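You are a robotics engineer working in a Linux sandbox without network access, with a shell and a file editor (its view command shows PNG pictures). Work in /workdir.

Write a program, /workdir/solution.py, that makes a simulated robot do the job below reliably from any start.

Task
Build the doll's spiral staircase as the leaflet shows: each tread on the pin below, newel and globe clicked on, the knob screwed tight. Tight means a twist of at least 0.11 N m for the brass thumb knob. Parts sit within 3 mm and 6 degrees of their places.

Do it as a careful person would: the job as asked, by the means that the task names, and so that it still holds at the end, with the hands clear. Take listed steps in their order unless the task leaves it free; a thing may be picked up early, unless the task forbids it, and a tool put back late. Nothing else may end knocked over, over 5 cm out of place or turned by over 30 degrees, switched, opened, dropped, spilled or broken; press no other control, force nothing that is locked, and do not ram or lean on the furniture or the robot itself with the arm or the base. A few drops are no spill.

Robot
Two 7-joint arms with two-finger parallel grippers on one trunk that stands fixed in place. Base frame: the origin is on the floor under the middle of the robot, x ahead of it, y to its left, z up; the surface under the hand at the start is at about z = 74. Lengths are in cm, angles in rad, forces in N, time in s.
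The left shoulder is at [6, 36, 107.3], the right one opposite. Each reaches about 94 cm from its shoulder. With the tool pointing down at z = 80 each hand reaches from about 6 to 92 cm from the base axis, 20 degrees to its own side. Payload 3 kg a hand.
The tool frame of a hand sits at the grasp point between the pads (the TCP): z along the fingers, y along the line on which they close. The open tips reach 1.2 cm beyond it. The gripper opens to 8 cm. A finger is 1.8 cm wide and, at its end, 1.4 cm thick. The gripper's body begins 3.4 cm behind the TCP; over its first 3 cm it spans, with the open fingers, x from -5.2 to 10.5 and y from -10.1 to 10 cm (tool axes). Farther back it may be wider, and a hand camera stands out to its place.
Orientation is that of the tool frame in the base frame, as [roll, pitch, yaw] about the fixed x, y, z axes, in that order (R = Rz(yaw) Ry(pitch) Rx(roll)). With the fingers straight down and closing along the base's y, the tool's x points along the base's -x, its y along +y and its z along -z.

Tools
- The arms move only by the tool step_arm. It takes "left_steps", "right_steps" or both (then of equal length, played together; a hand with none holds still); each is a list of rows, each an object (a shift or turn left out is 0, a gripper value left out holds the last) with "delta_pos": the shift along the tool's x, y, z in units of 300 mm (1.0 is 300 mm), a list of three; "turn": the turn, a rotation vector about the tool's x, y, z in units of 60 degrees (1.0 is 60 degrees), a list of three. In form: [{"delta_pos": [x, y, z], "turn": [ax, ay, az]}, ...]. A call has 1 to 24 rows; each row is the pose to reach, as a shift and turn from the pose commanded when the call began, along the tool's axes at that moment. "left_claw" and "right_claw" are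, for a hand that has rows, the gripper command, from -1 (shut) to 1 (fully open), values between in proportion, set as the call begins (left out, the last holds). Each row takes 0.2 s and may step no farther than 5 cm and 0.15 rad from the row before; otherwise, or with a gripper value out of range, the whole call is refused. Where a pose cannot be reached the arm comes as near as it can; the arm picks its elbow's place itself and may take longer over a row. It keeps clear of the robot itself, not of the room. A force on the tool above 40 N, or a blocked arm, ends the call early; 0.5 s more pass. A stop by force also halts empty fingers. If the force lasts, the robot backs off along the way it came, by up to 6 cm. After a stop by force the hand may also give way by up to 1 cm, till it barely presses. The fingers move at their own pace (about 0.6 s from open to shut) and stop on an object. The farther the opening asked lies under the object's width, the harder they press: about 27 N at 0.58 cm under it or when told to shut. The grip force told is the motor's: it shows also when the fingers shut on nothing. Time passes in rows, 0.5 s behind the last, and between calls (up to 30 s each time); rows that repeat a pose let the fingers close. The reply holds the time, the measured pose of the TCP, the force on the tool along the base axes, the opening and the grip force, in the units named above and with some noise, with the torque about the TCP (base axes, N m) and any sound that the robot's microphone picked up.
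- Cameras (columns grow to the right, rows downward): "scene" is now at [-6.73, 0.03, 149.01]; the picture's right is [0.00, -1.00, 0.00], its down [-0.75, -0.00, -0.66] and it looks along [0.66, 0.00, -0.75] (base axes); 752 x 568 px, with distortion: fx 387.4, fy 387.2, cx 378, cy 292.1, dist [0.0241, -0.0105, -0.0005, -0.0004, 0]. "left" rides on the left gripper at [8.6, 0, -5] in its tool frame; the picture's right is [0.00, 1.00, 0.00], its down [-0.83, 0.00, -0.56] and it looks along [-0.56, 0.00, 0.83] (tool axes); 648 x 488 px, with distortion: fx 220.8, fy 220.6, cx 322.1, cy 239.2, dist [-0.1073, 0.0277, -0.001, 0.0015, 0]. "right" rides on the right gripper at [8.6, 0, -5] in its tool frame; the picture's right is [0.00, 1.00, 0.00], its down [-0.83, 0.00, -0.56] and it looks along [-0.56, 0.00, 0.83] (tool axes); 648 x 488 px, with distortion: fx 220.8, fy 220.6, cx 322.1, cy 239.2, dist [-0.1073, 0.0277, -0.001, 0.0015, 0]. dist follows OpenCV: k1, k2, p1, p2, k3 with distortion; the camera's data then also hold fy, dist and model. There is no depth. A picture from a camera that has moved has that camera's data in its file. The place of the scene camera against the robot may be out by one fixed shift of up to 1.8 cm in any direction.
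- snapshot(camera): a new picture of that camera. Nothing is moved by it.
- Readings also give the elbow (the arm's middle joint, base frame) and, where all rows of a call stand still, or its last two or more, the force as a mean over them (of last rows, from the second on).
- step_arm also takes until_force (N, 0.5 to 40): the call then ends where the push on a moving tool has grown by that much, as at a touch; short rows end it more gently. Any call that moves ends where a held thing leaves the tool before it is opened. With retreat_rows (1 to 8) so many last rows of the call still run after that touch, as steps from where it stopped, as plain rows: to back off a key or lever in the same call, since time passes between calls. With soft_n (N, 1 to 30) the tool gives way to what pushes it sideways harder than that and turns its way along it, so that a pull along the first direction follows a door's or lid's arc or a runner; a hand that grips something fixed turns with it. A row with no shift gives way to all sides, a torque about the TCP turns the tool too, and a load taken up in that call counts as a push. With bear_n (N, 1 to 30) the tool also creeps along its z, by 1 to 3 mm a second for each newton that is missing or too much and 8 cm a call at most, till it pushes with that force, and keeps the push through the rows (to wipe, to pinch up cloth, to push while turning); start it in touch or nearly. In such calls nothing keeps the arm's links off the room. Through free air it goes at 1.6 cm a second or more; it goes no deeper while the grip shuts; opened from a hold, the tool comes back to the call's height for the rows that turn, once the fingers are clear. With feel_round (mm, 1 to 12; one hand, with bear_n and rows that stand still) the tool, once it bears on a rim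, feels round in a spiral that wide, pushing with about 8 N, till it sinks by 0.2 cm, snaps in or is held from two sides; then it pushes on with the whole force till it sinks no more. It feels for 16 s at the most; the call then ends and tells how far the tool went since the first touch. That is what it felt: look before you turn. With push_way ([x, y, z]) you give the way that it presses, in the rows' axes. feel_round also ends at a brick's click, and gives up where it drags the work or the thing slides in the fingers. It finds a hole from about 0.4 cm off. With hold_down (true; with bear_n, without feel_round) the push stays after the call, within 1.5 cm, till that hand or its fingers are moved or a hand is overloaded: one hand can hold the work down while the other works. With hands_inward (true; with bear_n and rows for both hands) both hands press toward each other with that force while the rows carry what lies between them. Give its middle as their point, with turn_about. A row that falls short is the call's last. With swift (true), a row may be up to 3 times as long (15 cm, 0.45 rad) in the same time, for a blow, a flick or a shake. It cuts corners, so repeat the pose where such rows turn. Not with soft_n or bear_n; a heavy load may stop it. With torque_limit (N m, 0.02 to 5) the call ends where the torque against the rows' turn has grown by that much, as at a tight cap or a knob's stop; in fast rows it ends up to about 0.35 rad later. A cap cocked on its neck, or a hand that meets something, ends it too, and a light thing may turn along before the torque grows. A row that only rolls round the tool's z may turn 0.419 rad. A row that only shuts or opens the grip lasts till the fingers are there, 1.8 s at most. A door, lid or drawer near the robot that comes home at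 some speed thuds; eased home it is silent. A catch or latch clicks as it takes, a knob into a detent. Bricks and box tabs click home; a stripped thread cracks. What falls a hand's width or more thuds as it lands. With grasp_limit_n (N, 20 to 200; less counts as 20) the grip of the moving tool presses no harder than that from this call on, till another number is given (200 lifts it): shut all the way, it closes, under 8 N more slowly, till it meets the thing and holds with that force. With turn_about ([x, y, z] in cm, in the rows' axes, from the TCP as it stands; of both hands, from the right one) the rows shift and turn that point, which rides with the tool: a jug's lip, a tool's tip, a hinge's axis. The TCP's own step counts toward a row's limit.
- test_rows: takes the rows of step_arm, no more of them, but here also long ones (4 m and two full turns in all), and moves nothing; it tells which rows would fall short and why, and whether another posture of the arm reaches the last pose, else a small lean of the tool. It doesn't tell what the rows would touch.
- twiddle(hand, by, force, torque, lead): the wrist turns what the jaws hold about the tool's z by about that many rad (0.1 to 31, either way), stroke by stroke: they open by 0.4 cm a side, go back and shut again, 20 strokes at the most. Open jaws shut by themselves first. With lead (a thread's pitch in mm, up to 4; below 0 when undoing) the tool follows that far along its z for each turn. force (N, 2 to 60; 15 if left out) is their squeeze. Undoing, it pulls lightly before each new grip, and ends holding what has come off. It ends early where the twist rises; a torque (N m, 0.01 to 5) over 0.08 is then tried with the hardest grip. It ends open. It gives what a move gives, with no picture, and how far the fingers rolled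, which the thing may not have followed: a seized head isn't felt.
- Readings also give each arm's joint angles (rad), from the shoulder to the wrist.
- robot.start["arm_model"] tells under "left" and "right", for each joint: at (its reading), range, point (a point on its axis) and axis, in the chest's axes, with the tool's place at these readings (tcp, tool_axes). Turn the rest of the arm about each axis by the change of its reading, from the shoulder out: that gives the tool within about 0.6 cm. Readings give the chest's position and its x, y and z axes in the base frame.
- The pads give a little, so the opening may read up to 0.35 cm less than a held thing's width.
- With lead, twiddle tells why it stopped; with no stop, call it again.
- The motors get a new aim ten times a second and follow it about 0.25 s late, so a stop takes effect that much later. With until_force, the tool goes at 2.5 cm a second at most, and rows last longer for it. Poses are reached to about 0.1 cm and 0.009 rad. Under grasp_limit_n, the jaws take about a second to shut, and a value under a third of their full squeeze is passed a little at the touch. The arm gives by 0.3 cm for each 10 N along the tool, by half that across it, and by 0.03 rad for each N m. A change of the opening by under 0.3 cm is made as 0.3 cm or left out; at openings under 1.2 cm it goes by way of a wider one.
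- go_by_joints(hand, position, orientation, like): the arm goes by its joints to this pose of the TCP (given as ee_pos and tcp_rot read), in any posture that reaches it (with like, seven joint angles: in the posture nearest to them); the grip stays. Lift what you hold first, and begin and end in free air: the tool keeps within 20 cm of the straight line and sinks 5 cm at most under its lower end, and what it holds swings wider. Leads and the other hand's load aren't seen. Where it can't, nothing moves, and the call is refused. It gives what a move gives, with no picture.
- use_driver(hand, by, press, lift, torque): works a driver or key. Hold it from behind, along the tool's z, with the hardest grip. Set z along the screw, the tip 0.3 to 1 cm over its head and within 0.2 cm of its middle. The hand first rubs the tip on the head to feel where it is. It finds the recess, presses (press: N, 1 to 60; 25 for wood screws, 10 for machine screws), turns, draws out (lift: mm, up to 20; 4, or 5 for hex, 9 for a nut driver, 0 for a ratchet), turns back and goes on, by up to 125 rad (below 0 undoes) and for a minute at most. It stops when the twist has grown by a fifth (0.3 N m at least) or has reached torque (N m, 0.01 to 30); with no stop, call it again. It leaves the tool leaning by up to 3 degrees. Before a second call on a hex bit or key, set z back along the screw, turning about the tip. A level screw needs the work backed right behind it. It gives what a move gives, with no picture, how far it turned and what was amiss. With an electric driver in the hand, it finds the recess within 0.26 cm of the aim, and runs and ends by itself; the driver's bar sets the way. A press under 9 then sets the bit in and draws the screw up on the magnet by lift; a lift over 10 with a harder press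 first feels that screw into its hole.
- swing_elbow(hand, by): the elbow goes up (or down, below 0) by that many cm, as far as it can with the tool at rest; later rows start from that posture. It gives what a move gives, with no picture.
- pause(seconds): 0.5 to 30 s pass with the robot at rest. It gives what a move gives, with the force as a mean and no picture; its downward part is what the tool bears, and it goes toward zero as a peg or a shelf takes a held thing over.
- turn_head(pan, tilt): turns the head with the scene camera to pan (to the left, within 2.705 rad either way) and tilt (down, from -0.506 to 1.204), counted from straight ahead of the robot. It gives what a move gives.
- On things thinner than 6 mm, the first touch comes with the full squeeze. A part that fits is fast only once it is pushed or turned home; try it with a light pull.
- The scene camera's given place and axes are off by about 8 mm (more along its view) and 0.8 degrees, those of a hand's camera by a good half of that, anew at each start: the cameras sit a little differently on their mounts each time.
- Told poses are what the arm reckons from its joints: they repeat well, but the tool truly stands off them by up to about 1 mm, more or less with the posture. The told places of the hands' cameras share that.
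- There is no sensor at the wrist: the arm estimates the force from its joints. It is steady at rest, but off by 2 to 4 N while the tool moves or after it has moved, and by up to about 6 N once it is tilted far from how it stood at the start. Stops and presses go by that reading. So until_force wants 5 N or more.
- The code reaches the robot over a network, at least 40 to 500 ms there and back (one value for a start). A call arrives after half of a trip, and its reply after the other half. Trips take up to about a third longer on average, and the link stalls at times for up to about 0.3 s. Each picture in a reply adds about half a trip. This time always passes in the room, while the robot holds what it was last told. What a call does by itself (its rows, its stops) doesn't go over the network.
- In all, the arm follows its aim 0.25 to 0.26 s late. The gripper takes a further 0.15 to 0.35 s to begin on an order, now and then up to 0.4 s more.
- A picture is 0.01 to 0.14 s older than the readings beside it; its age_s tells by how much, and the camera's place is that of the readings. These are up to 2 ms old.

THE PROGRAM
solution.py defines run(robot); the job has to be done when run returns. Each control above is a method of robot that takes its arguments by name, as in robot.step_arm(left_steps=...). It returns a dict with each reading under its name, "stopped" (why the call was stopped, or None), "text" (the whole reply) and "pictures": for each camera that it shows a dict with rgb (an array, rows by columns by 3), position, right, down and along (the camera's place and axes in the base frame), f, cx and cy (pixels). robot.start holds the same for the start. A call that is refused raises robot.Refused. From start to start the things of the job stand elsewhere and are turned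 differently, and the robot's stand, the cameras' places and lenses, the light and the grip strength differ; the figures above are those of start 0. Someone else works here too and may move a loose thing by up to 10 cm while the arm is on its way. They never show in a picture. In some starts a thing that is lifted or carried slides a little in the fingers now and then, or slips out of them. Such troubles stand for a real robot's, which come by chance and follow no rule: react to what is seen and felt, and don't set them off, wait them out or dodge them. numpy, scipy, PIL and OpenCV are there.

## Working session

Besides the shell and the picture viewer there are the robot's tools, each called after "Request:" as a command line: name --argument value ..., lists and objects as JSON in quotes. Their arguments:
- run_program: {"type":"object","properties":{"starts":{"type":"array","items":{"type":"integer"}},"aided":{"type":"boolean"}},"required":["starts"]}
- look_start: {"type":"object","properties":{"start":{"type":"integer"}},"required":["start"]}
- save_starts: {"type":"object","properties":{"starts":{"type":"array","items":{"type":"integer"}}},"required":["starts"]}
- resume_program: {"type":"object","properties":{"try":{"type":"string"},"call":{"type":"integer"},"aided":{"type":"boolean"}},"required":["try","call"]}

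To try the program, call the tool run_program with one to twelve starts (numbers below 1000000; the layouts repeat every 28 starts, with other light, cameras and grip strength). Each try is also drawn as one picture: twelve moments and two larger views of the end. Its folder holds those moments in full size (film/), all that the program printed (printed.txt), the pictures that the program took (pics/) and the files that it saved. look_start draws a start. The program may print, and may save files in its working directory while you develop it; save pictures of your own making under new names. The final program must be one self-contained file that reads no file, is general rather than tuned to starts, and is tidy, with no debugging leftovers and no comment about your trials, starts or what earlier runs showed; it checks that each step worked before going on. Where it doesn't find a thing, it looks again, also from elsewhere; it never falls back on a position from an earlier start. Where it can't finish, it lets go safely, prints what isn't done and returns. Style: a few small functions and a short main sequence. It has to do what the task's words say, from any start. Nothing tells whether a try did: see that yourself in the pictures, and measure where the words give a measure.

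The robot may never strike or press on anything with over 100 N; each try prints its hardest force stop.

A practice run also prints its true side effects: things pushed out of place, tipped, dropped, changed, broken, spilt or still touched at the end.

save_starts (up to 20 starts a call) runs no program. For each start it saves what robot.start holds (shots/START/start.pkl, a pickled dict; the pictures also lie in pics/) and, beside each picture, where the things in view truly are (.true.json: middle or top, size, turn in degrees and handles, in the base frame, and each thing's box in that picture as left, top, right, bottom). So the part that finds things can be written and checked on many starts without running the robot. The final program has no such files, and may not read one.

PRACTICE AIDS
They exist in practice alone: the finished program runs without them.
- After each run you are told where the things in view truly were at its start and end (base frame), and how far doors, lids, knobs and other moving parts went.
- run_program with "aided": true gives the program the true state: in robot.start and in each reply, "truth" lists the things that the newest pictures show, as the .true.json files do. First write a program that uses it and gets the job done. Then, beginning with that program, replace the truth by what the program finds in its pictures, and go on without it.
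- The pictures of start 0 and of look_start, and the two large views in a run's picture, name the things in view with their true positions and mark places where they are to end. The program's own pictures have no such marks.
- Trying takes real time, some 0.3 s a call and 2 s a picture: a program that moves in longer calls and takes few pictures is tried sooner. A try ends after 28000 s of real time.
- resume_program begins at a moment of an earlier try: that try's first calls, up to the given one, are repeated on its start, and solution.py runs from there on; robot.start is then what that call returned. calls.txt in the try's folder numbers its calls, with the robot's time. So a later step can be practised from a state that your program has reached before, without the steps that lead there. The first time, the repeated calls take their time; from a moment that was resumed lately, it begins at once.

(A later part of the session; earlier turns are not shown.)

Request:
run_program --starts '[86,70,76,81,79,87,73,68]'

```text
start 86: the program ran to its end; ended at 2013 s after 889 calls; force stops 0; side effects: none; picture: runs/032_start86/film.png
truly, at the start (base frame, cm): stair tread middle [49.7, 21.6, 78.7], turned -177.0 degrees; stair tread middle [49.1, -8.6, 78.7], turned -108.0 degrees; stair tread middle [52.8, 41.0, 78.7], turned -78.0 degrees; stair tread middle [45.9, -31.9, 78.7], turned -178.0 degrees; stair tread middle [60.1, 21.3, 78.7], turned 91.0 degrees; stair tread middle [59.0, -15.5, 78.7], turned 105.0 degrees; stair tread middle [61.0, 39.0, 78.7], turned -88.0 degrees; stair tread middle [56.9, -29.5, 78.7], turned -36.0 degrees; stair tread middle [70.3, 21.0, 78.7], turned 11.0 degrees; stair tread middle [46.6, -19.7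, 78.7], turned -159.0 degrees; stair tread middle [73.0, 37.1, 78.7], turned 44.0 degrees; wide landing middle [74.2, -28.6, 78.7], turned 84.0 degrees; wooden collar middle [50.5, 10.0, 75.9], turned 141.0 degrees; tiny bay topiary middle [66.4, -29.1, 77.4], turned -39.0 degrees; brass thumb knob middle [60.2, 30.1, 76.2], turned 35.0 degrees; newel post middle [48.8, 1.4, 78.4], turned -90.0 degrees
truly, at the end (base frame, cm): stair tread middle [66.0, -1.5, 83.2], turned -119.0 degrees; stair tread middle [63.0, 0.5, 80.1], turned -180.0 degrees; stair tread middle [64.8, 5.3, 94.3], turned 88.0 degrees; stair tread middle [68.3, 4.9, 91.1], turned 29.0 degrees; stair tread middle [67.8, -1.2, 84.7], turned -89.0 degrees; stair tread middle [69.1, 0.0, 86.3], turned -59.0 degrees; stair tread middle [66.6, 5.6, 92.7], turned 59.0 degrees; stair tread middle [64.3, -0.9, 81.6], turned -149.0 degrees; stair tread middle [69.4, 3.5, 89.5], turned 0.0 degrees; stair tread middle [69.7, 1.7, 87.9], turned -30.0 degrees; stair tread middle [63.4, 4.2, 96.0], turned 117.0 degrees; wide landing middle [62.0, 1.6, 97.6], turned 147.0 degrees; wooden collar middle [66.2, 2.0, 96.6], turned 158.0 degrees; tiny bay topiary middle [72.4, 9.8, 78.8], turned 91.0 degrees; brass thumb knob middle [66.2, 2.0, 99.0], turned 27.0 degrees; newel post middle [57.7, 4.6, 79.8], turned -86.0 degrees
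 d [ 0. -0. -0.] [ 0.  0. -0.] q 0.41 w [0.75, 0.01, 21.28, 0.1, 0.0, 160.1] g 1.72
   STOP 836 step_arm stopped in row 2 (left hand): it sank and bears again, or is held from two sides; the commanded pose is now the measured one
   FELT 836 ['the left tool went since the first touch: [-0.07, 0.03, -0.02]'] [66.18  2.   97.43] 1.7
[164] c837 hold collar d [-0.  0. -0.] [0. 0. 0.] q 0.34 w [0.68, 0.02, 19.19, -0.5, -0.7, 160.2] g 1.7
[165] c842 refit collar at [66.29  2.01 95.62] [  0.    0.  160.1] d [ 0.02 -0.    0.02] [0. 0. 0.] q 0.43
[166] c842 refit collar at [66.29  2.01 95.62] [  0.    0.  160.1] d [ 0.02 -0.    0.02] [0. 0. 0.] q 0.45
STATE call 843 time 1771.5
PLAN c843 knob z22.0 left waist 0 score 2.30 from [60.2 30.1 75. ] lean 0 (0s)
[167] c848 refit knob at [60.28 30.13 75.  ] [ 0. -0. -1.] d [0.03 0.01 0.03] [ 0.  -0.  -0.6] q 0.41
[168] c850 refit knob at [60.28 30.14 75.01] [-0.   0.   0.9] d [-0.    0.    0.01] [-0.   0.   1.9] q 0.37
   SWING 858 off [ 0.   -0.   -0.01 -0.    0.01  0.    0.  ] q2 0.58 dt 1.8
[169] c860 hold knob d [ 0.    0.07 -0.05] [ 0. -0.  0.] q 0.68 w [2.2, -2.54, 23.07, -0.1, 0.1, -150.1] g 2.39
[170] c860 look_at_guide rod at [66.26  1.99 98.64] [ 0.  -0.   0.1] d [-0.09  0.01 -0.  ] [ 0. -0. -0.] q 0.53
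   STOP 863 step_arm stopped in row 6 (left h
[171] c864 hold knob d [ 0.   -0.    0.01] [ 0.  0. -0.] q 0.58 w [0.68, 0.05, 22.03, 0.1, 0.0, -150.1] g 2.39
   STOP 865 step_arm stopped in row 2 (left hand): it sank and bears again, or is held from two sides; the commanded pose is now the measured one
   FELT 865 ['the left tool went since the first touch: [-0.05, 0.0, 0.01]'] [ 66.24   2.02 100.34] 2.39
[172] c866 hold knob d [ 0.   -0.01  0.02] [0. 0. 0.] q 0.60 w [0.66, 0.04, 22.03, 0.2, -0.8, -150.0] g 2.39
   STOP 868 step_arm stopped in row 7 (left h
STATE call 874 time 1834.5
   FELT 878 ['fingers rolled: 13.003', 'strokes: 6'] [66.2   2.   99.48] 3.84
   FELT 880 ['fingers rolled: 13.003', 'strokes: 6'] [66.2   2.01 99.45] 3.82
   STOP 882 twiddle the twist at the wrist rose to the torque asked for
   FELT 882 ['fingers rolled: 10.053', 'strokes: 6'] [66.16  1.96 99.28] 3.78
The staircase stands and its knob is tight.
   SWING 886 off [-0.02  0.    0.03 -0.   -0.01  0.    0.01] q2 0.38 dt 2.7
   SWING 887 off [-0.05 -0.    0.06  0.01 -0.01 -0.01  0.01] q2 0.25 dt 1.9
SUMMARY t 2012.5 calls 889 | c177 the globe does not find its way on | c290 the globe does not click on | c292 no room to set the globe down

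start 70: the program ran to its end; ended at 1670 s after 774 calls; force stops 0; side effects: none; picture: runs/032_start70/film.png
truly, at the start (base frame, cm): stair tread middle [59.4, 15.9, 78.7], turned -105.0 degrees; stair tread middle [58.1, -13.7, 78.7], turned 159.0 degrees; stair tread middle [57.4, 26.7, 78.7], turned 3.0 degrees; stair tread middle [62.0, -38.6, 78.7], turned -112.0 degrees; stair tread middle [87.9, 29.4, 78.3], turned -82.0 degrees; stair tread middle [69.2, -22.4, 78.7], turned -119.0 degrees; stair tread middle [66.7, 38.3, 78.1], turned -14.0 degrees; stair tread middle [73.4, -32.7, 78.7], turned -167.0 degrees; stair tread middle [79.0, 15.9, 78.7], turned -105.0 degrees; stair tread middle [79.2, -21.3, 78.7], turned -165.0 degrees; stair tread middle [77.8, 31.6, 78.7], turned -65.0 degrees; wide landing middle [83.5, -42.2, 78.7], turned 176.0 degrees; wooden collar middle [55.1, 3.6, 75.9], turned -19.0 degrees; tiny bay topiary middle [63.1, 5.5, 77.4], turned -2.0 degrees; brass thumb knob middle [52.7, 11.8, 75.6], turned -92.0 degrees; newel post middle [58.8, -3.6, 78.4], turned -90.0 degrees
truly, at the end (base frame, cm): stair tread middle [74.2, -5.9, 81.6], turned -151.0 degrees; stair tread middle [73.1, -4.5, 80.1], turned 179.0 degrees; stair tread middle [79.5, -1.5, 89.5], turned -1.0 degrees; stair tread middle [79.8, -3.4, 87.9], turned -30.0 degrees; stair tread middle [77.8, -6.2, 84.7], turned -90.0 degrees; stair tread middle [76.6, 0.6, 92.7], turned 59.0 degrees; stair tread middle [76.0, -6.5, 83.2], turned -120.0 degrees; stair tread middle [79.2, -5.0, 86.3], turned -60.0 degrees; stair tread middle [78.3, -0.1, 91.1], turned 29.0 degrees; stair tread middle [74.8, 0.3, 94.3], turned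 89.0 degrees; stair tread middle [73.4, -0.8, 96.0], turned 118.0 degrees; wide landing middle [72.0, -3.5, 97.6], turned 147.0 degrees; wooden collar middle [76.2, -3.0, 96.6], turned -76.0 degrees; tiny bay topiary middle [82.4, 4.8, 78.8], turned 45.0 degrees; brass thumb knob middle [76.2, -3.0, 99.0], turned 120.0 degrees; newel post middle [67.7, -0.4, 79.8], turned -115.0 degrees
2.] q 0.71
[137] c706 refit collar at [55.1   3.65 75.03] [ 0.   0.  -6.4] d [0. 0. 0.] [-0.   0.  -1.2] q 0.73
   SWING 711 off [ 0.01 -0.   -0.03  0.01  0.03 -0.01 -0.01] q2 0.93 dt 2.4
[138] c715 hold collar d [-0.    0.   -0.01] [-0.  0. -0.] q 0.45 w [-0.73, -2.58, 23.1, -0.0, 0.2, 149.8] g 1.71
[139] c715 look_at_guide rod at [76.19 -2.96 98.66] [-0.  -0.  -0.1] d [-0.03  0.05 -0.  ] [-0. -0.  0.] q 0.71
[140] c720 hold collar d [-0.   -0.02  0.01] [-0. -0. -0.] q 0.36 w [0.75, 0.01, 19.24, 0.0, 0.1, 149.8] g 1.71
[141] c725 refit collar at [76.27 -3.04 95.65] [  0.   -0.  149.9] d [ 0.08 -0.07 -0.01] [ 0. -0. -0.] q 0.43
[142] c725 refit collar at [76.27 -3.04 95.65] [  0.   -0.  149.9] d [ 0.08 -0.07 -0.01] [ 0. -0. -0.] q 0.41
STATE call 726 time 1431.3
PLAN c726 knob z22.0 right waist 0 score 1.50 from [53.6 11.8 74.7] lean 40 (0s)
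[143] c733 refit knob at [53.43 11.92 74.65] [   1.2  -35.1 -157.8] d [-0.13  0.1  -0.06] [ 3.7  4.5 -4.9] q 0.61
[144] c735 refit knob at [53.43 11.89 74.68] [  -0.1  -37.8 -157.1] d [-0.01 -0.03  0.03] [-1.  -2.7 -0.7] q 0.72
   SWING 740 off [ 0.02 -0.   -0.03  0.01  0.02 -0.01 -0.01] q2 0.56 dt 2.0
   SWING 741 off [ 0.03 -0.   -0.06 -0.01  0.05  0.   -0.02] q2 0.87 dt 2.3
[145] c745 hold knob d [-0.   -0.01 -0.03] [-0.  0.  0.] q 0.69 w [2.25, -2.56, 23.14, -0.4, -0.2, -150.3] g 2.4
[146] c745 look_at_guide rod at [76.21 -2.98 98.67] [-0.  -0.  -0.1] d [-0.01  0.04  0.01] [-0. -0. -0.] q 0.58
   STOP 748 step_arm stopped in row 6 (right 
[147] c749 hold knob d [ 0.   -0.    0.07] [ 0. -0.  0.] q 0.64 w [0.79, 0.04, 22.04, -0.1, -0.1, -150.0] g 2.4
   STOP 750 step_arm stopped in row 2 (right hand): it sank and bears again, or is held from two sides; the commanded pose is now the measured one
   FELT 750 ['the right tool went since the first touch: [-0.02, -0.01, 0.0]'] [ 76.16  -2.99 100.42] 2.4
[148] c751 hold knob d [-0.   -0.   -0.01] [-0. -0.  0.] q 0.66 w [0.8, 0.04, 22.05, 0.3, -0.8, -149.8] g 2.4
   STOP 753 step_arm stopped in row 7 (right 
STATE call 759 time 1492.4
   FELT 764 ['fingers rolled: 13.003', 'strokes: 6'] [76.23 -2.95 99.71] 3.78
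   FELT 766 ['fingers rolled: 13.003', 'strokes: 6'] [76.19 -2.97 99.32] 3.78
   STOP 768 twiddle the twist at the wrist rose to the torque asked for
   FELT 768 ['fingers rolled: 10.332', 'strokes: 6'] [76.22 -3.   99.23] 3.81
The staircase stands and its knob is tight.
SUMMARY t 1670.3 calls 773 | c50 the tread is not where it should be | c369 refused go_by_joints

start 76: the program ran to its end; ended at 718 s after 346 calls; force stops 0; side effects: none; picture: runs/032_start76/film.png
truly, at the start (base frame, cm): stair tread middle [55.1, -0.2, 78.7], turned 176.0 degrees; stair tread middle [55.8, -33.8, 78.7], turned 59.0 degrees; stair tread middle [55.0, 13.5, 78.7], turned -97.0 degrees; stair tread middle [55.6, -46.9, 78.7], turned 93.0 degrees; stair tread middle [67.3, 8.2, 78.7], turned 86.0 degrees; stair tread middle [69.2, -31.7, 78.7], turned -105.0 degrees; stair tread middle [70.6, 17.9, 78.7], turned -4.0 degrees; stair tread middle [62.6, -46.2, 78.7], turned -95.0 degrees; stair tread middle [79.0, 5.9, 78.7], turned -105.0 degrees; stair tread middle [79.9, -30.2, 78.7], turned 135.0 degrees; stair tread middle [85.0, 18.3, 78.7], turned -68.0 degrees; wide landing middle [79.4, -46.8, 78.7], turned -117.0 degrees; wooden collar middle [63.7, -22.0, 75.9], turned -115.0 degrees; tiny bay topiary middle [62.9, -0.2, 77.4], turned 25.0 degrees; brass thumb knob middle [58.3, -6.0, 76.2], turned -79.0 degrees; newel post middle [58.8, -13.6, 78.4], turned -90.0 degrees
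truly, at the end (base frame, cm): stair tread middle [55.1, -0.2, 78.7], turned 176.0 degrees; stair tread middle [55.8, -33.8, 78.7], turned 59.0 degrees; stair tread middle [55.0, 13.5, 78.7], turned -97.0 degrees; stair tread middle [55.6, -46.9, 78.7], turned 93.0 degrees; stair tread middle [67.3, 8.2, 78.7], turned 86.0 degrees; stair tread middle [74.0, -29.0, 78.7], turned -69.0 degrees; stair tread middle [70.6, 17.9, 78.7], turned -4.0 degrees; stair tread middle [62.6, -46.2, 78.7], turned -95.0 degrees; stair tread middle [69.4, -42.9, 78.7], turned 0.0 degrees; stair tread middle [80.1, -30.2, 78.7], turned 136.0 degrees; stair tread middle [85.0, 18.3, 78.7], turned -68.0 degrees; wide landing middle [79.4, -46.8, 78.7], turned -117.0 degrees; wooden collar middle [63.7, -22.0, 75.9], turned -115.0 degrees; tiny bay topiary middle [89.2, 2.7, 75.2], turned -1.0 degrees; brass thumb knob middle [58.3, -6.0, 76.2], turned -79.0 degrees; newel post middle [58.8, -13.6, 78.4], turned -90.0 degrees
.7] tre[73.9, -29.0, 78.6] tre[70.5, 17.8, 78.7] top[89.2, 2.7, 75.2]L91 tre[62.6, -46.2, 78.6] tre[55.7, -33.9, 78.7] tre[54.9, 13.6, 78.7] tre[55.1, -0.3, 78.7] tre[55.5, -47.0, 78.6] lan[79.4, -46.8, 78.7] tre[80.1, -30.2, 78.6]
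   TROUBLE c229 the fingers cannot get at the topiary
the fingers cannot get at the topiary; looking again
STOCK c267 lacks [] new[58.8, -13.6, 78.5] kno[58.3, -6.0, 76.2] col[63.7, -22.0, 75.9] tre[69.4, -42.9, 78.6] glo[54.3, -7.5, 75.8] tre[73.9, -29.0, 78.6] tre[67.3, 8.2, 78.7] tre[84.9, 18.3, 78.7] top[89.2, 2.7, 75.2]L90 tre[70.5, 17.8, 78.7] tre[55.7, -33.9, 78.7] tre[62.6, -46.2, 78.6] tre[54.9, 13.6, 78.7] tre[55.1, -0.3, 78.7] lan[79.4, -46.8, 78.6] tre[55.5, -47.0, 78.6] tre[80.1, -30.2, 78.6]
   TROUBLE c267 the fingers cannot get at the topiary
the fingers cannot get at the topiary; looking again
STOCK c305 lacks [] kno[58.3, -6.0, 76.2] new[58.8, -13.6, 78.5] col[63.7, -22.0, 75.9] tre[69.3, -42.9, 78.6] glo[54.3, -7.5, 75.8] tre[67.3, 8.2, 78.7] tre[73.9, -28.9, 78.6] top[89.2, 2.7, 75.2]L90 tre[84.9, 18.3, 78.7] tre[70.5, 17.8, 78.7] tre[55.1, -0.3, 78.7] tre[62.6, -46.2, 78.6] tre[54.9, 13.5, 78.7] tre[55.7, -33.9, 78.7] tre[55.6, -47.0, 78.6] lan[79.4, -46.8, 78.6] tre[80.1, -30.2, 78.6]
   TROUBLE c305 the fingers cannot get at the topiary
the fingers cannot get at the topiary; looking again
STOCK c343 lacks [] new[58.8, -13.6, 78.5] kno[58.3, -6.0, 76.2] tre[69.3, -42.9, 78.6] col[63.7, -22.0, 76.0] glo[54.3, -7.5, 75.8] tre[67.3, 8.2, 78.7] tre[73.9, -28.9, 78.6] tre[84.9, 18.3, 78.7] top[89.2, 2.7, 75.2]L91 tre[70.5, 17.8, 78.7] tre[62.6, -46.2, 78.6] tre[55.7, -33.9, 78.7] tre[55.1, -0.2, 78.7] tre[54.9, 13.6, 78.7] lan[79.4, -46.8, 78.7] tre[55.6, -47.0, 78.6] tre[80.1, -30.2, 78.6]
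   TROUBLE c343 the fingers cannot get at the topiary
the fingers cannot get at the topiary; looking again
   TROUBLE c343 the topiary could not be put in its place
Not done: the topiary could not be put in its place. The knob is not tight; not in place: {'landing': 1, 'tread': 11, 'topiary': 1, 'newel': 1, 'knob': 1, 'globe': 1, 'collar': 1}
SUMMARY t 718.2 calls 346 | c114 the topiary is not where it should be | c153 the fingers cannot get at the topiary | c191 the fingers cannot get at the topiary | c229 the fingers cannot get at the topiary | c267 the fingers cannot get at the topiary | c305 the fingers cannot get at the topiary | c343 the fingers cannot get at the topiary | c343 the topiary could not be put in its place

start 81: the program ran to its end; ended at 1490 s after 696 calls; force stops 0; side effects: none; picture: runs/032_start81/film.png
truly, at the start (base frame, cm): stair tread middle [64.4, 8.1, 78.7], turned 115.0 degrees; stair tread middle [54.3, -31.2, 78.7], turned 161.0 degrees; stair tread middle [55.5, 21.2, 78.7], turned -39.0 degrees; stair tread middle [53.1, -41.4, 78.7], turned 100.0 degrees; stair tread middle [66.7, 18.7, 78.7], turned 84.0 degrees; stair tread middle [64.2, -26.7, 78.7], turned -105.0 degrees; stair tread middle [59.7, 32.7, 78.3], turned 11.0 degrees; stair tread middle [64.2, -38.4, 78.7], turned -105.0 degrees; stair tread middle [75.4, 7.4, 78.7], turned -174.0 degrees; stair tread middle [74.5, -32.6, 78.7], turned 160.0 degrees; stair tread middle [79.8, 25.8, 78.7], turned 91.0 degrees; wide landing middle [74.8, -43.9, 78.7], turned -75.0 degrees; wooden collar middle [55.6, -22.5, 75.9], turned 86.0 degrees; tiny bay topiary middle [47.5, -1.4, 76.5], turned -41.0 degrees; brass thumb knob middle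 [57.3, 4.3, 76.2], turned -16.0 degrees; newel post middle [53.8, -8.6, 78.4], turned -90.0 degrees
truly, at the end (base frame, cm): stair tread middle [74.8, -8.3, 87.9], turned -29.0 degrees; stair tread middle [69.2, -10.9, 81.6], turned -150.0 degrees; stair tread middle [74.1, -10.0, 86.3], turned -59.0 degrees; stair tread middle [71.0, -11.5, 83.2], turned -120.0 degrees; stair tread middle [74.4, -6.5, 89.5], turned 0.0 degrees; stair tread middle [69.8, -4.7, 94.4], turned 88.0 degrees; stair tread middle [72.8, -11.2, 84.7], turned -89.0 degrees; stair tread middle [73.3, -5.1, 91.1], turned 29.0 degrees; stair tread middle [68.4, -5.8, 96.0], turned 118.0 degrees; stair tread middle [68.1, -9.5, 80.1], turned 180.0 degrees; stair tread middle [71.6, -4.4, 92.7], turned 59.0 degrees; wide landing middle [67.0, -8.5, 97.6], turned 147.0 degrees; wooden collar middle [71.2, -8.0, 96.6], turned 7.0 degrees; tiny bay topiary middle [77.3, -0.2, 78.8], turned 168.0 degrees; brass thumb knob middle [71.2, -8.0, 99.0], turned 31.0 degrees; newel post middle [62.7, -5.4, 79.8], turned -73.0 degrees
 2.3
[117] c628 refit collar at [ 55.56 -22.47  75.02] [-0.  -0.   2.3] d [-0.02  0.    0.03] [-0.  -0.   0.9] q 0.62
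[118] c630 refit collar at [ 55.56 -22.47  75.01] [-0.   0.   3.5] d [-0.   -0.   -0.01] [-0.   0.   1.1] q 0.63
[119] c638 hold collar d [-0.   -0.05  0.01] [-0. -0. -0.] q 0.55 w [2.33, -2.64, 23.03, -0.1, 0.2, -149.9] g 1.58
[120] c638 look_at_guide rod at [71.17 -8.   98.63] [ 0.  -0.   0.1] d [-0.06 -0.   -0.01] [ 0. -0.  0.] q 0.70
[121] c643 hold collar d [-0.    0.    0.02] [0. 0. 0.] q 0.32 w [0.78, -0.0, 19.17, -0.1, 0.1, -149.8] g 1.58
[122] c648 refit collar at [71.25 -7.96 95.6 ] [  -0.    -0.  -149.9] d [0.08 0.04 0.  ] [-0. -0. -0.] q 0.40
[123] c648 refit collar at [71.25 -7.96 95.6 ] [  -0.    -0.  -149.9] d [0.08 0.04 0.  ] [-0. -0. -0.] q 0.39
STATE call 649 time 1251.4
PLAN c649 knob z22.0 right waist 0 score 2.28 from [57.3  4.3 75. ] lean 0 (0s)
[124] c655 refit knob at [57.31  4.33 75.01] [-0.  -0.   1.9] d [0.03 0.03 0.04] [-0.  -0.   2.6] q 0.30
   SWING 657 off [ 0.01 -0.   -0.01 -0.    0.    0.   -0.01] q2 0.58 dt 1.5
[125] c659 refit knob at [57.32  4.31 75.03] [-0.  -0.   1.8] d [ 0.   -0.02  0.02] [-0.   0.  -0.1] q 0.30
   SWING 664 off [-0.   -0.   -0.   -0.   -0.   -0.    0.01] q2 0.55 dt 1.9
[126] c668 hold knob d [-0.    0.07 -0.01] [-0. -0.  0.] q 0.73 w [2.31, -2.45, 23.04, -0.1, -0.1, -149.8] g 2.38
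[127] c668 look_at_guide rod at [71.13 -8.01 98.65] [ 0.  -0.   0.1] d [-0.1  -0.01  0.  ] [ 0. -0. -0.] q 0.46
   STOP 671 step_arm stopped in row 7 (right 
[128] c672 hold knob d [-0.   -0.    0.02] [ 0. -0.  0.] q 0.63 w [0.79, 0.03, 22.0, -0.0, -0.2, -149.8] g 2.38
   STOP 673 step_arm stopped in row 2 (right hand): it sank and bears again, or is held from two sides; the commanded pose is now the measured one
   FELT 673 ['the right tool went since the first touch: [-0.02, 0.0, 0.0]'] [ 71.2   -7.98 100.35] 2.38
[129] c674 hold knob d [0. 0. 0.] [ 0. -0. -0.] q 0.67 w [0.77, 0.03, 21.98, 0.2, -0.5, -150.1] g 2.38
   STOP 676 step_arm stopped in row 6 (right 
STATE call 682 time 1310.5
   FELT 687 ['fingers rolled: 13.003', 'strokes: 6'] [71.16 -8.04 99.69] 3.78
   FELT 689 ['fingers rolled: 13.003', 'strokes: 6'] [71.19 -8.   99.36] 3.78
   STOP 691 twiddle the twist at the wrist rose to the torque asked for
   FELT 691 ['fingers rolled: 10.332', 'strokes: 6'] [71.13 -8.01 99.29] 3.82
The staircase stands and its knob is tight.
SUMMARY t 1490.4 calls 696 | c532 the landing has slipped out of the fingers

start 79: the program ran to its end; ended at 1368 s after 632 calls; force stops 0; side effects: none; picture: runs/032_start79/film.png
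truly, at the start (base frame, cm): stair tread middle [33.7, 21.6, 78.7], turned 45.0 degrees; stair tread middle [35.2, -14.1, 78.7], turned 74.0 degrees; stair tread middle [43.9, 43.0, 78.3], turned 12.0 degrees; stair tread middle [40.4, -33.4, 78.7], turned 98.0 degrees; stair tread middle [46.2, 20.4, 78.7], turned -80.0 degrees; stair tread middle [45.9, -16.0, 78.7], turned -108.0 degrees; stair tread middle [51.9, 32.8, 78.7], turned 20.0 degrees; stair tread middle [49.2, -28.4, 78.7], turned -105.0 degrees; stair tread middle [61.5, 21.6, 78.7], turned 125.0 degrees; stair tread middle [61.3, -13.7, 78.7], turned 9.0 degrees; stair tread middle [62.8, 37.4, 78.7], turned -148.0 degrees; wide landing middle [63.1, -30.0, 78.7], turned 27.0 degrees; wooden collar middle [35.2, -1.9, 75.9], turned -77.0 degrees; tiny bay topiary middle [43.2, 6.1, 77.4], turned -57.0 degrees; brass thumb knob middle [36.1, 38.4, 76.2], turned 63.0 degrees; newel post middle [38.8, 1.4, 78.4], turned -90.0 degrees
truly, at the end (base frame, cm): stair tread middle [57.8, -1.2, 84.7], turned -89.0 degrees; stair tread middle [54.3, -0.9, 81.6], turned -149.0 degrees; stair tread middle [56.0, -1.5, 83.2], turned -119.0 degrees; stair tread middle [59.7, 1.8, 87.9], turned -29.0 degrees; stair tread middle [59.4, 3.5, 89.5], turned 1.0 degrees; stair tread middle [53.0, 0.5, 80.1], turned 180.0 degrees; stair tread middle [54.8, 5.3, 94.3], turned 89.0 degrees; stair tread middle [58.3, 4.9, 91.1], turned 30.0 degrees; stair tread middle [53.3, 4.2, 96.0], turned 118.0 degrees; stair tread middle [56.6, 5.6, 92.7], turned 60.0 degrees; stair tread middle [59.2, 0.0, 86.3], turned -59.0 degrees; wide landing middle [52.0, 1.5, 97.6], turned 147.0 degrees; wooden collar middle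 [56.2, 2.0, 96.6], turned -24.0 degrees; tiny bay topiary middle [62.3, 9.8, 78.8], turned -65.0 degrees; brass thumb knob middle [56.2, 2.0, 99.0], turned -112.0 degrees; newel post middle [47.7, 4.6, 79.8], turned -43.0 degrees
04 -0.05  0.01] [ 0. -0. -0.] q 0.36
STATE call 535 time 1037.6
PLAN c535 knob z22.0 STOPOVER knob left waist 30 score 1.96 from [36.1 38.3 75. ] lean 0 (2s)
[112] c538 refit knob at [36.23 38.4  75.01] [-0.  -0.  -0.3] d [ 0.12  0.09 -0.01] [ 0.  -0.  -1.2] q 0.71
[113] c540 refit knob at [36.23 38.4  75.  ] [-0.  -0.   2.4] d [ 0.  0. -0.] [ 0.  -0.   2.7] q 0.53
[114] c545 hold knob d [-0.25 -0.04 -0.06] [  0.  -11.8   0. ] q 0.39 w [0.29, 23.99, 0.53, 2.1, -11.7, -170.0] g 2.37
   STOP 546 step_arm stopped in row 16 (left 
[115] c551 refit knob at [55.07 25.83 76.93] [   6.9 -177.   -94.7] d [-0.35 -0.09  1.92] [-119.9 -131.5    3.1] q 0.83
   TROUBLE c551 the fingers cannot get at the knob
the fingers cannot get at the knob; looking again
STOCK c584 lacks [] kno[55.0, 25.7, 76.3]
PLAN c584 knob z22.0 left waist 0 score 2.33 from [55.  25.7 75. ] lean 0 (0s)
[116] c590 refit knob at [54.99 25.82 75.04] [-0.  -0.  -0.8] d [-0.01  0.07  0.07] [-0.  -0.  -2.7] q 0.54
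[117] c592 refit knob at [54.98 25.82 75.05] [-0.  -0.  -6.2] d [-0.01  0.    0.01] [-0.  -0.  -5.5] q 0.48
   SWING 597 off [ 0.05 -0.   -0.05  0.    0.   -0.    0.  ] q2 0.04 dt 2.0
   SWING 598 off [ 0.06 -0.01 -0.06  0.01  0.01 -0.01 -0.  ] q2 0.17 dt 2.0
   SWING 599 off [ 0.03 -0.01 -0.03  0.01  0.01 -0.01 -0.  ] q2 0.31 dt 1.9
[118] c603 hold knob d [-0.   -0.01 -0.04] [-0.  0. -0.] q 0.59 w [-0.66, 2.58, 23.11, 0.3, 0.0, 29.7] g 2.37
[119] c603 look_at_guide rod at [56.17  1.98 98.65] [-0.  0.  0.] d [-0.05  0.06 -0.  ] [-0.  0. -0.] q 0.53
[120] c607 hold knob d [-0.   -0.    0.04] [ 0.  0. -0.] q 0.64 w [0.82, 0.09, 22.03, -0.1, 0.0, 30.1] g 2.37
   STOP 608 step_arm stopped in row 2 (left hand): it sank and bears again, or is held from two sides; the commanded pose is now the measured one
   FELT 608 ['the left tool went since the first touch: [-0.01, 0.0, 0.0]'] [ 56.19   2.01 100.34] 2.37
[121] c609 hold knob d [ 0.   -0.01  0.  ] [ 0. -0. -0.] q 0.58 w [0.8, 0.11, 22.03, -0.0, -0.3, 30.2] g 2.37
   STOP 611 step_arm stopped in row 6 (left h
STATE call 617 time 1187.4
   FELT 622 ['fingers rolled: 13.003', 'strokes: 6'] [56.2   2.   99.55] 3.85
   FELT 624 ['fingers rolled: 13.003', 'strokes: 6'] [56.16  2.01 99.49] 3.85
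   STOP 626 twiddle the twist at the wrist rose to the torque asked for
   FELT 626 ['fingers rolled: 10.228', 'strokes: 6'] [56.19  2.05 99.23] 3.77
The staircase stands and its knob is tight.
SUMMARY t 1367.6 calls 632 | c551 the fingers cannot get at the knob

start 87: the program ran to its end; ended at 1589 s after 751 calls; force stops 0; side effects: none; picture: runs/032_start87/film.png
truly, at the start (base frame, cm): stair tread middle [36.5, 18.0, 78.7], turned -87.0 degrees; stair tread middle [39.4, -11.7, 78.7], turned -105.0 degrees; stair tread middle [38.4, 41.2, 78.7], turned 5.0 degrees; stair tread middle [39.4, -23.4, 78.7], turned -105.0 degrees; stair tread middle [49.3, 22.0, 78.7], turned 5.0 degrees; stair tread middle [50.7, -13.0, 78.7], turned 77.0 degrees; stair tread middle [50.9, 42.3, 78.7], turned -113.0 degrees; stair tread middle [49.2, -23.4, 78.7], turned -105.0 degrees; stair tread middle [60.0, 23.1, 78.7], turned 99.0 degrees; stair tread middle [60.6, -8.9, 78.7], turned 117.0 degrees; stair tread middle [59.8, 43.6, 78.7], turned -98.0 degrees; wide landing middle [65.6, -26.7, 78.7], turned 98.0 degrees; wooden collar middle [34.7, 2.9, 75.9], turned 172.0 degrees; tiny bay topiary middle [32.9, -21.0, 76.5], turned 148.0 degrees; brass thumb knob middle [42.9, 15.6, 76.2], turned 55.0 degrees; newel post middle [38.8, 6.4, 78.4], turned -90.0 degrees
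truly, at the end (base frame, cm): stair tread middle [54.3, 4.1, 81.6], turned -150.0 degrees; stair tread middle [53.1, 5.5, 80.1], turned 180.0 degrees; stair tread middle [56.1, 3.5, 83.2], turned -119.0 degrees; stair tread middle [58.3, 9.9, 91.1], turned 30.0 degrees; stair tread middle [59.5, 8.5, 89.5], turned 1.0 degrees; stair tread middle [57.8, 3.8, 84.7], turned -89.0 degrees; stair tread middle [54.8, 10.3, 94.3], turned 89.0 degrees; stair tread middle [59.2, 5.0, 86.3], turned -59.0 degrees; stair tread middle [56.6, 10.6, 92.7], turned 60.0 degrees; stair tread middle [59.8, 6.7, 87.9], turned -29.0 degrees; stair tread middle [53.4, 9.2, 96.0], turned 118.0 degrees; wide landing middle [52.1, 6.5, 97.6], turned 148.0 degrees; wooden collar middle [56.3, 7.0, 96.6], turned -58.0 degrees; tiny bay topiary middle [62.5, 14.7, 78.8], turned 50.0 degrees; brass thumb knob middle [56.3, 7.0, 99.0], turned 96.0 degrees; newel post middle [47.8, 9.6, 79.8], turned -2.0 degrees
ep_arm stopped in row 14 (right
[121] c698 hold collar d [ 0.    0.01 -0.02] [-0. -0. -0.] q 0.47 w [0.79, 0.0, 21.25, -0.1, -0.1, 29.9] g 1.73
   STOP 699 step_arm stopped in row 2 (right hand): it sank and bears again, or is held from two sides; the commanded pose is now the measured one
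   FELT 699 ['the right tool went since the first touch: [-0.05, -0.07, -0.45]'] [56.2   6.93 97.02] 1.73
[122] c700 hold collar d [0.   0.   0.01] [0. 0. 0.] q 0.27 w [0.75, -0.12, 19.18, 0.5, -0.7, 30.1] g 1.73
[123] c705 refit collar at [56.19  6.99 95.6 ] [-0. -0. 30.] d [-0.1  -0.05  0.05] [-0. -0. -0.] q 0.45
[124] c705 refit collar at [56.19  6.99 95.6 ] [-0. -0. 30.] d [-0.1  -0.05  0.05] [-0. -0. -0.] q 0.48
STATE call 706 time 1354.2
PLAN c706 knob z22.0 right waist 0 score 2.21 from [42.9 15.6 75. ] lean 0 (0s)
[125] c713 refit knob at [42.92 15.6  74.98] [ 0.  -0.  -1.4] d [ 0.02 -0.    0.02] [ 0.  -0.  -1.7] q 0.34
[126] c715 refit knob at [42.93 15.59 74.99] [ 0.  -0.  -0.8] d [ 0.01 -0.01  0.01] [0.  0.  0.5] q 0.28
[127] c723 hold knob d [-0.    0.05  0.01] [-0. -0.  0.] q 0.70 w [2.29, -2.6, 23.07, -0.2, -0.0, -150.0] g 2.36
[128] c723 look_at_guide rod at [56.16  7.   98.61] [-0.   0.   0.1] d [-0.09 -0.03  0.01] [-0.  0. -0.] q 0.52
   STOP 726 step_arm stopped in row 7 (right 
[129] c727 hold knob d [ 0.   -0.01  0.01] [-0. -0.  0.] q 0.61 w [0.77, -0.01, 22.06, -0.1, -0.1, -149.5] g 2.36
   STOP 728 step_arm stopped in row 2 (right hand): it sank and bears again, or is held from two sides; the commanded pose is now the measured one
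   FELT 728 ['the right tool went since the first touch: [0.04, -0.02, 0.0]'] [ 56.26   6.99 100.34] 2.36
[130] c729 hold knob d [-0.   -0.    0.01] [-0. -0.  0.] q 0.61 w [0.8, -0.03, 22.05, -0.1, -0.0, -149.5] g 2.36
   STOP 731 step_arm stopped in row 6 (right 
STATE call 737 time 1415.5
   FELT 742 ['fingers rolled: 13.003', 'strokes: 6'] [56.25  6.98 99.57] 3.8
   FELT 744 ['fingers rolled: 13.003', 'strokes: 6'] [56.27  6.99 99.31] 3.8
   STOP 746 twiddle the twist at the wrist rose to the torque asked for
   FELT 746 ['fingers rolled: 10.332', 'strokes: 6'] [56.28  6.99 99.19] 3.8
The staircase stands and its knob is tight.
   SWING 751 off [ 0.02 -0.   -0.02 -0.    0.    0.   -0.  ] q2 0.21 dt 1.8
SUMMARY t 1589.0 calls 751 | c61 the topiary sits too far askew in the fingers | c75 the topiary is not where it should be | c599 the collar has slipped out of the fingers | c646 the collar has slipped out of the fingers

start 73: the program ran to its end; ended at 1847 s after 779 calls; force stops 0; side effects: none; picture: runs/032_start73/film.png
truly, at the start (base frame, cm): stair tread middle [59.4, 10.9, 78.7], turned -105.0 degrees; stair tread middle [56.5, -24.8, 78.7], turned 175.0 degrees; stair tread middle [54.6, 23.9, 78.7], turned -94.0 degrees; stair tread middle [54.8, -40.3, 78.7], turned 64.0 degrees; stair tread middle [67.4, 7.8, 78.7], turned 92.0 degrees; stair tread middle [69.4, -23.4, 78.7], turned -92.0 degrees; stair tread middle [65.5, 23.8, 78.7], turned 98.0 degrees; stair tread middle [66.2, -45.0, 78.7], turned 3.0 degrees; stair tread middle [78.5, 12.6, 78.7], turned 10.0 degrees; stair tread middle [78.8, -25.7, 78.7], turned 65.0 degrees; stair tread middle [79.7, 22.9, 78.7], turned 109.0 degrees; wide landing middle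 [88.6, -41.0, 78.3], turned -171.0 degrees; wooden collar middle [52.3, -6.9, 74.8], turned -92.0 degrees; tiny bay topiary middle [54.6, -2.9, 77.4], turned -76.0 degrees; brass thumb knob middle [84.5, 4.8, 76.2], turned 105.0 degrees; newel post middle [58.8, -8.6, 78.4], turned -90.0 degrees
truly, at the end (base frame, cm): stair tread middle [77.8, -11.2, 84.7], turned -90.0 degrees; stair tread middle [74.3, -10.9, 81.6], turned -150.0 degrees; stair tread middle [79.2, -10.0, 86.3], turned -60.0 degrees; stair tread middle [76.0, -11.5, 83.2], turned -120.0 degrees; stair tread middle [79.5, -6.5, 89.5], turned 0.0 degrees; stair tread middle [74.7, -4.7, 94.4], turned 90.0 degrees; stair tread middle [78.3, -5.0, 91.1], turned 30.0 degrees; stair tread middle [79.8, -8.3, 87.9], turned -30.0 degrees; stair tread middle [73.3, -5.9, 96.0], turned 121.0 degrees; stair tread middle [73.1, -9.5, 80.1], turned -180.0 degrees; stair tread middle [76.6, -4.4, 92.8], turned 60.0 degrees; wide landing middle [88.7, -41.0, 78.3], turned -170.0 degrees; wooden collar middle [52.3, -6.9, 74.8], turned -92.0 degrees; tiny bay topiary middle [82.4, -0.2, 78.8], turned -148.0 degrees; brass thumb knob middle [75.8, 19.2, 76.2], turned 110.0 degrees; newel post middle [67.7, -5.4, 79.8], turned -90.0 degrees
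8, -0.5, -0.8, 120.3] g 0.34
[110] c556 hold tread d [-0.01  0.    0.01] [-0.  -0.1  0. ] q 0.44 w [0.77, -0.08, 22.52, -0.6, -0.3, 120.2] g 0.34
[111] c559 hold tread d [0.01 0.01 0.03] [ 0.3 -0.1 -0.3] q 0.47 w [0.74, -0.14, 20.4, -0.2, 0.2, 120.0] g 0.34
[112] c562 hold tread d [ 0.07  0.11 -0.01] [-0.3 -0.  -0.9] q 0.43 w [0.76, -0.11, 15.96, -0.9, -0.5, 120.2] g 0.34
[113] c568 refit tread at [76.17 -8.21 92.5 ] [ -1.9  -1.7 120.8] d [-0.01 -0.04  0.11] [-1.9 -1.6  0.9] q 0.43
STATE call 569 time 1351.3
   TROUBLE c569 the fingers cannot get at the landing
the fingers cannot get at the landing; looking again
STOCK c604 lacks [] kno[75.8, 19.1, 76.3] col[52.4, -7.0, 74.9]L89 lan[88.7, -41.1, 78.3]L9
   TROUBLE c604 the fingers cannot get at the landing
the fingers cannot get at the landing; looking again
STOCK c638 lacks [] col[52.4, -7.0, 74.9]L89 kno[75.8, 19.1, 76.3] lan[88.7, -41.1, 78.3]L10
   TROUBLE c638 the fingers cannot get at the landing
the fingers cannot get at the landing; looking again
STOCK c672 lacks [] kno[75.8, 19.1, 76.3] col[52.4, -7.0, 74.9]L88 lan[88.7, -41.1, 78.3]L9
   TROUBLE c672 the fingers cannot get at the landing
the fingers cannot get at the landing; looking again
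STOCK c706 lacks [] kno[75.8, 19.1, 76.3] col[52.4, -7.0, 74.9]L88 lan[88.7, -41.1, 78.3]L9
   TROUBLE c706 the fingers cannot get at the landing
the fingers cannot get at the landing; looking again
   SWING 739 off [-0.01  0.    0.01 -0.   -0.01  0.    0.  ] q2 0.64 dt 1.9
STOCK c741 lacks [] kno[75.8, 19.1, 76.3] col[52.4, -7.0, 74.9]L89 lan[88.7, -41.1, 78.3]L10
   TROUBLE c741 the fingers cannot get at the landing
the fingers cannot get at the landing; looking again
STOCK c775 lacks [] kno[75.8, 19.1, 76.3] col[52.4, -7.0, 74.9]L88 lan[88.7, -41.1, 78.3]L10
   TROUBLE c775 the fingers cannot get at the landing
the fingers cannot get at the landing; looking again
   TROUBLE c775 the landing could not be put in its place
Not done: the landing could not be put in its place. The knob is not tight; not in place: {'landing': 1, 'knob': 1, 'collar': 1}
SUMMARY t 1846.8 calls 778 | c386 refused go_by_joints | c569 the fingers cannot get at the landing | c604 the fingers cannot get at the landing | c638 the fingers cannot get at the landing | c672 the fingers cannot get at the landing | c706 the fingers cannot get at the landing | c741 the fingers cannot get at the landing | c775 the fingers cannot get at the landing | c775 the landing could not be put in its place

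start 68: the program ran to its end; ended at 1482 s after 702 calls; force stops 0; side effects: none; picture: runs/032_start68/film.png
truly, at the start (base frame, cm): stair tread middle [56.2, 10.9, 78.7], turned 175.0 degrees; stair tread middle [59.4, -26.7, 78.7], turned -105.0 degrees; stair tread middle [57.2, 23.7, 78.7], turned 139.0 degrees; stair tread middle [62.3, -36.7, 78.7], turned 89.0 degrees; stair tread middle [69.2, 10.9, 78.7], turned -105.0 degrees; stair tread middle [69.2, -26.7, 78.7], turned -105.0 degrees; stair tread middle [67.8, 21.8, 78.7], turned 66.0 degrees; stair tread middle [81.7, -38.7, 78.7], turned -10.0 degrees; stair tread middle [55.9, -1.8, 78.7], turned 22.0 degrees; stair tread middle [76.6, -29.7, 78.7], turned -95.0 degrees; stair tread middle [86.6, 25.2, 78.7], turned -171.0 degrees; wide landing middle [81.2, -48.6, 78.5], turned 71.0 degrees; wooden collar middle [63.1, 3.6, 75.9], turned -121.0 degrees; tiny bay topiary middle [61.4, -46.8, 77.4], turned -155.0 degrees; brass thumb knob middle [62.8, -12.1, 76.2], turned 1.0 degrees; newel post middle [58.8, -8.6, 78.4], turned -90.0 degrees
truly, at the end (base frame, cm): stair tread middle [56.3, 10.9, 78.7], turned 175.0 degrees; stair tread middle [59.4, -26.7, 78.7], turned -105.0 degrees; stair tread middle [57.2, 23.7, 78.7], turned 139.0 degrees; stair tread middle [62.3, -36.7, 78.7], turned 89.0 degrees; stair tread middle [75.5, 16.0, 78.7], turned 45.0 degrees; stair tread middle [69.2, -26.7, 78.7], turned -105.0 degrees; stair tread middle [67.8, 21.8, 78.7], turned 66.0 degrees; stair tread middle [81.7, -38.7, 78.7], turned -10.0 degrees; stair tread middle [56.0, -1.8, 78.7], turned 22.0 degrees; stair tread middle [76.6, -29.7, 78.7], turned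 -95.0 degrees; stair tread middle [86.6, 25.2, 78.7], turned -171.0 degrees; wide landing middle [81.2, -48.6, 78.5], turned 71.0 degrees; wooden collar middle [63.1, 3.6, 75.9], turned -121.0 degrees; tiny bay topiary middle [81.9, -0.1, 78.8], turned 178.0 degrees; brass thumb knob middle [69.5, 10.1, 76.2], turned -132.0 degrees; newel post middle [67.2, -5.4, 79.8], turned 3.0 degrees

STOCK c573 lacks [] col[63.1, 3.7, 76.0] tre[75.5, 15.9, 78.7] tre[62.3, -36.7, 78.7] tre[67.8, 21.8, 78.7] kno[69.5, 10.1, 76.3] tre[69.2, -26.6, 78.7] tre[59.5, -26.6, 78.7] tre[76.6, -29.6, 78.7] tre[81.6, -38.6, 78.7] tre[55.9, -1.8, 78.8] tre[57.2, 23.7, 78.7] tre[56.3, 11.0, 78.8] glo[87.0, -9.2, 74.9]L84 tre[86.7, 25.2, 78.7] lan[81.2, -48.5, 78.5]L9
   TROUBLE c573 the fingers cannot get at the globe
the fingers cannot get at the globe; looking again
STOCK c615 lacks [] col[63.1, 3.7, 76.0] kno[69.5, 10.1, 76.3] tre[59.4, -26.6, 78.7] tre[75.5, 16.0, 78.7] tre[69.2, -26.6, 78.7] tre[76.6, -29.6, 78.7] tre[67.8, 21.8, 78.7] tre[57.2, 23.7, 78.8] tre[62.3, -36.7, 78.7] tre[55.9, -1.8, 78.7] tre[81.6, -38.6, 78.7] tre[56.3, 11.0, 78.7] glo[87.0, -9.2, 74.9]L78 lan[81.2, -48.5, 78.5]L9 tre[86.6, 25.2, 78.7]
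   TROUBLE c615 the fingers cannot get at the globe
the fingers cannot get at the globe; looking again
STOCK c657 lacks [] col[63.1, 3.7, 76.0] tre[76.6, -29.6, 78.7] kno[69.5, 10.1, 76.3] tre[59.4, -26.6, 78.7] tre[57.2, 23.7, 78.8] tre[75.5, 15.9, 78.7] tre[62.3, -36.7, 78.7] tre[69.3, -26.6, 78.7] tre[67.8, 21.8, 78.7] tre[81.6, -38.6, 78.7] tre[55.9, -1.8, 78.7] tre[56.3, 11.0, 78.8] glo[87.0, -9.2, 74.9]L84 tre[86.6, 25.2, 78.7] lan[81.3, -48.6, 78.5]L9
   TROUBLE c657 the fingers cannot get at the globe
the fingers cannot get at the globe; looking again
STOCK c699 lacks [] col[63.1, 3.7, 76.0] tre[59.4, -26.6, 78.7] kno[69.5, 10.1, 76.3] tre[69.2, -26.6, 78.7] tre[75.5, 15.9, 78.7] tre[76.6, -29.6, 78.7] tre[67.8, 21.8, 78.7] tre[62.3, -36.7, 78.7] tre[57.2, 23.7, 78.8] tre[55.9, -1.8, 78.7] tre[81.6, -38.6, 78.7] tre[56.3, 11.0, 78.7] glo[87.0, -9.2, 75.0]L78 lan[81.2, -48.5, 78.5]L9 tre[86.6, 25.2, 78.7]
   TROUBLE c699 the fingers cannot get at the globe
the fingers cannot get at the globe; looking again
   TROUBLE c699 the globe could not be put in its place
Not done: the globe could not be put in its place. The knob is not tight; not in place: {'landing': 1, 'tread': 11, 'knob': 1, 'globe': 1, 'collar': 1}
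SUMMARY t 1481.6 calls 702 | c235 the newel does not click on | c374 the globe does not click on | c376 no room to set the globe down | c423 the fingers cannot get at the globe | c499 the fingers cannot get at the globe | c573 the fingers cannot get at the globe | c615 the fingers cannot get at the globe | c657 the fingers cannot get at the globe | c699 the fingers cannot get at the globe | c699 the globe could not be put in its place
```

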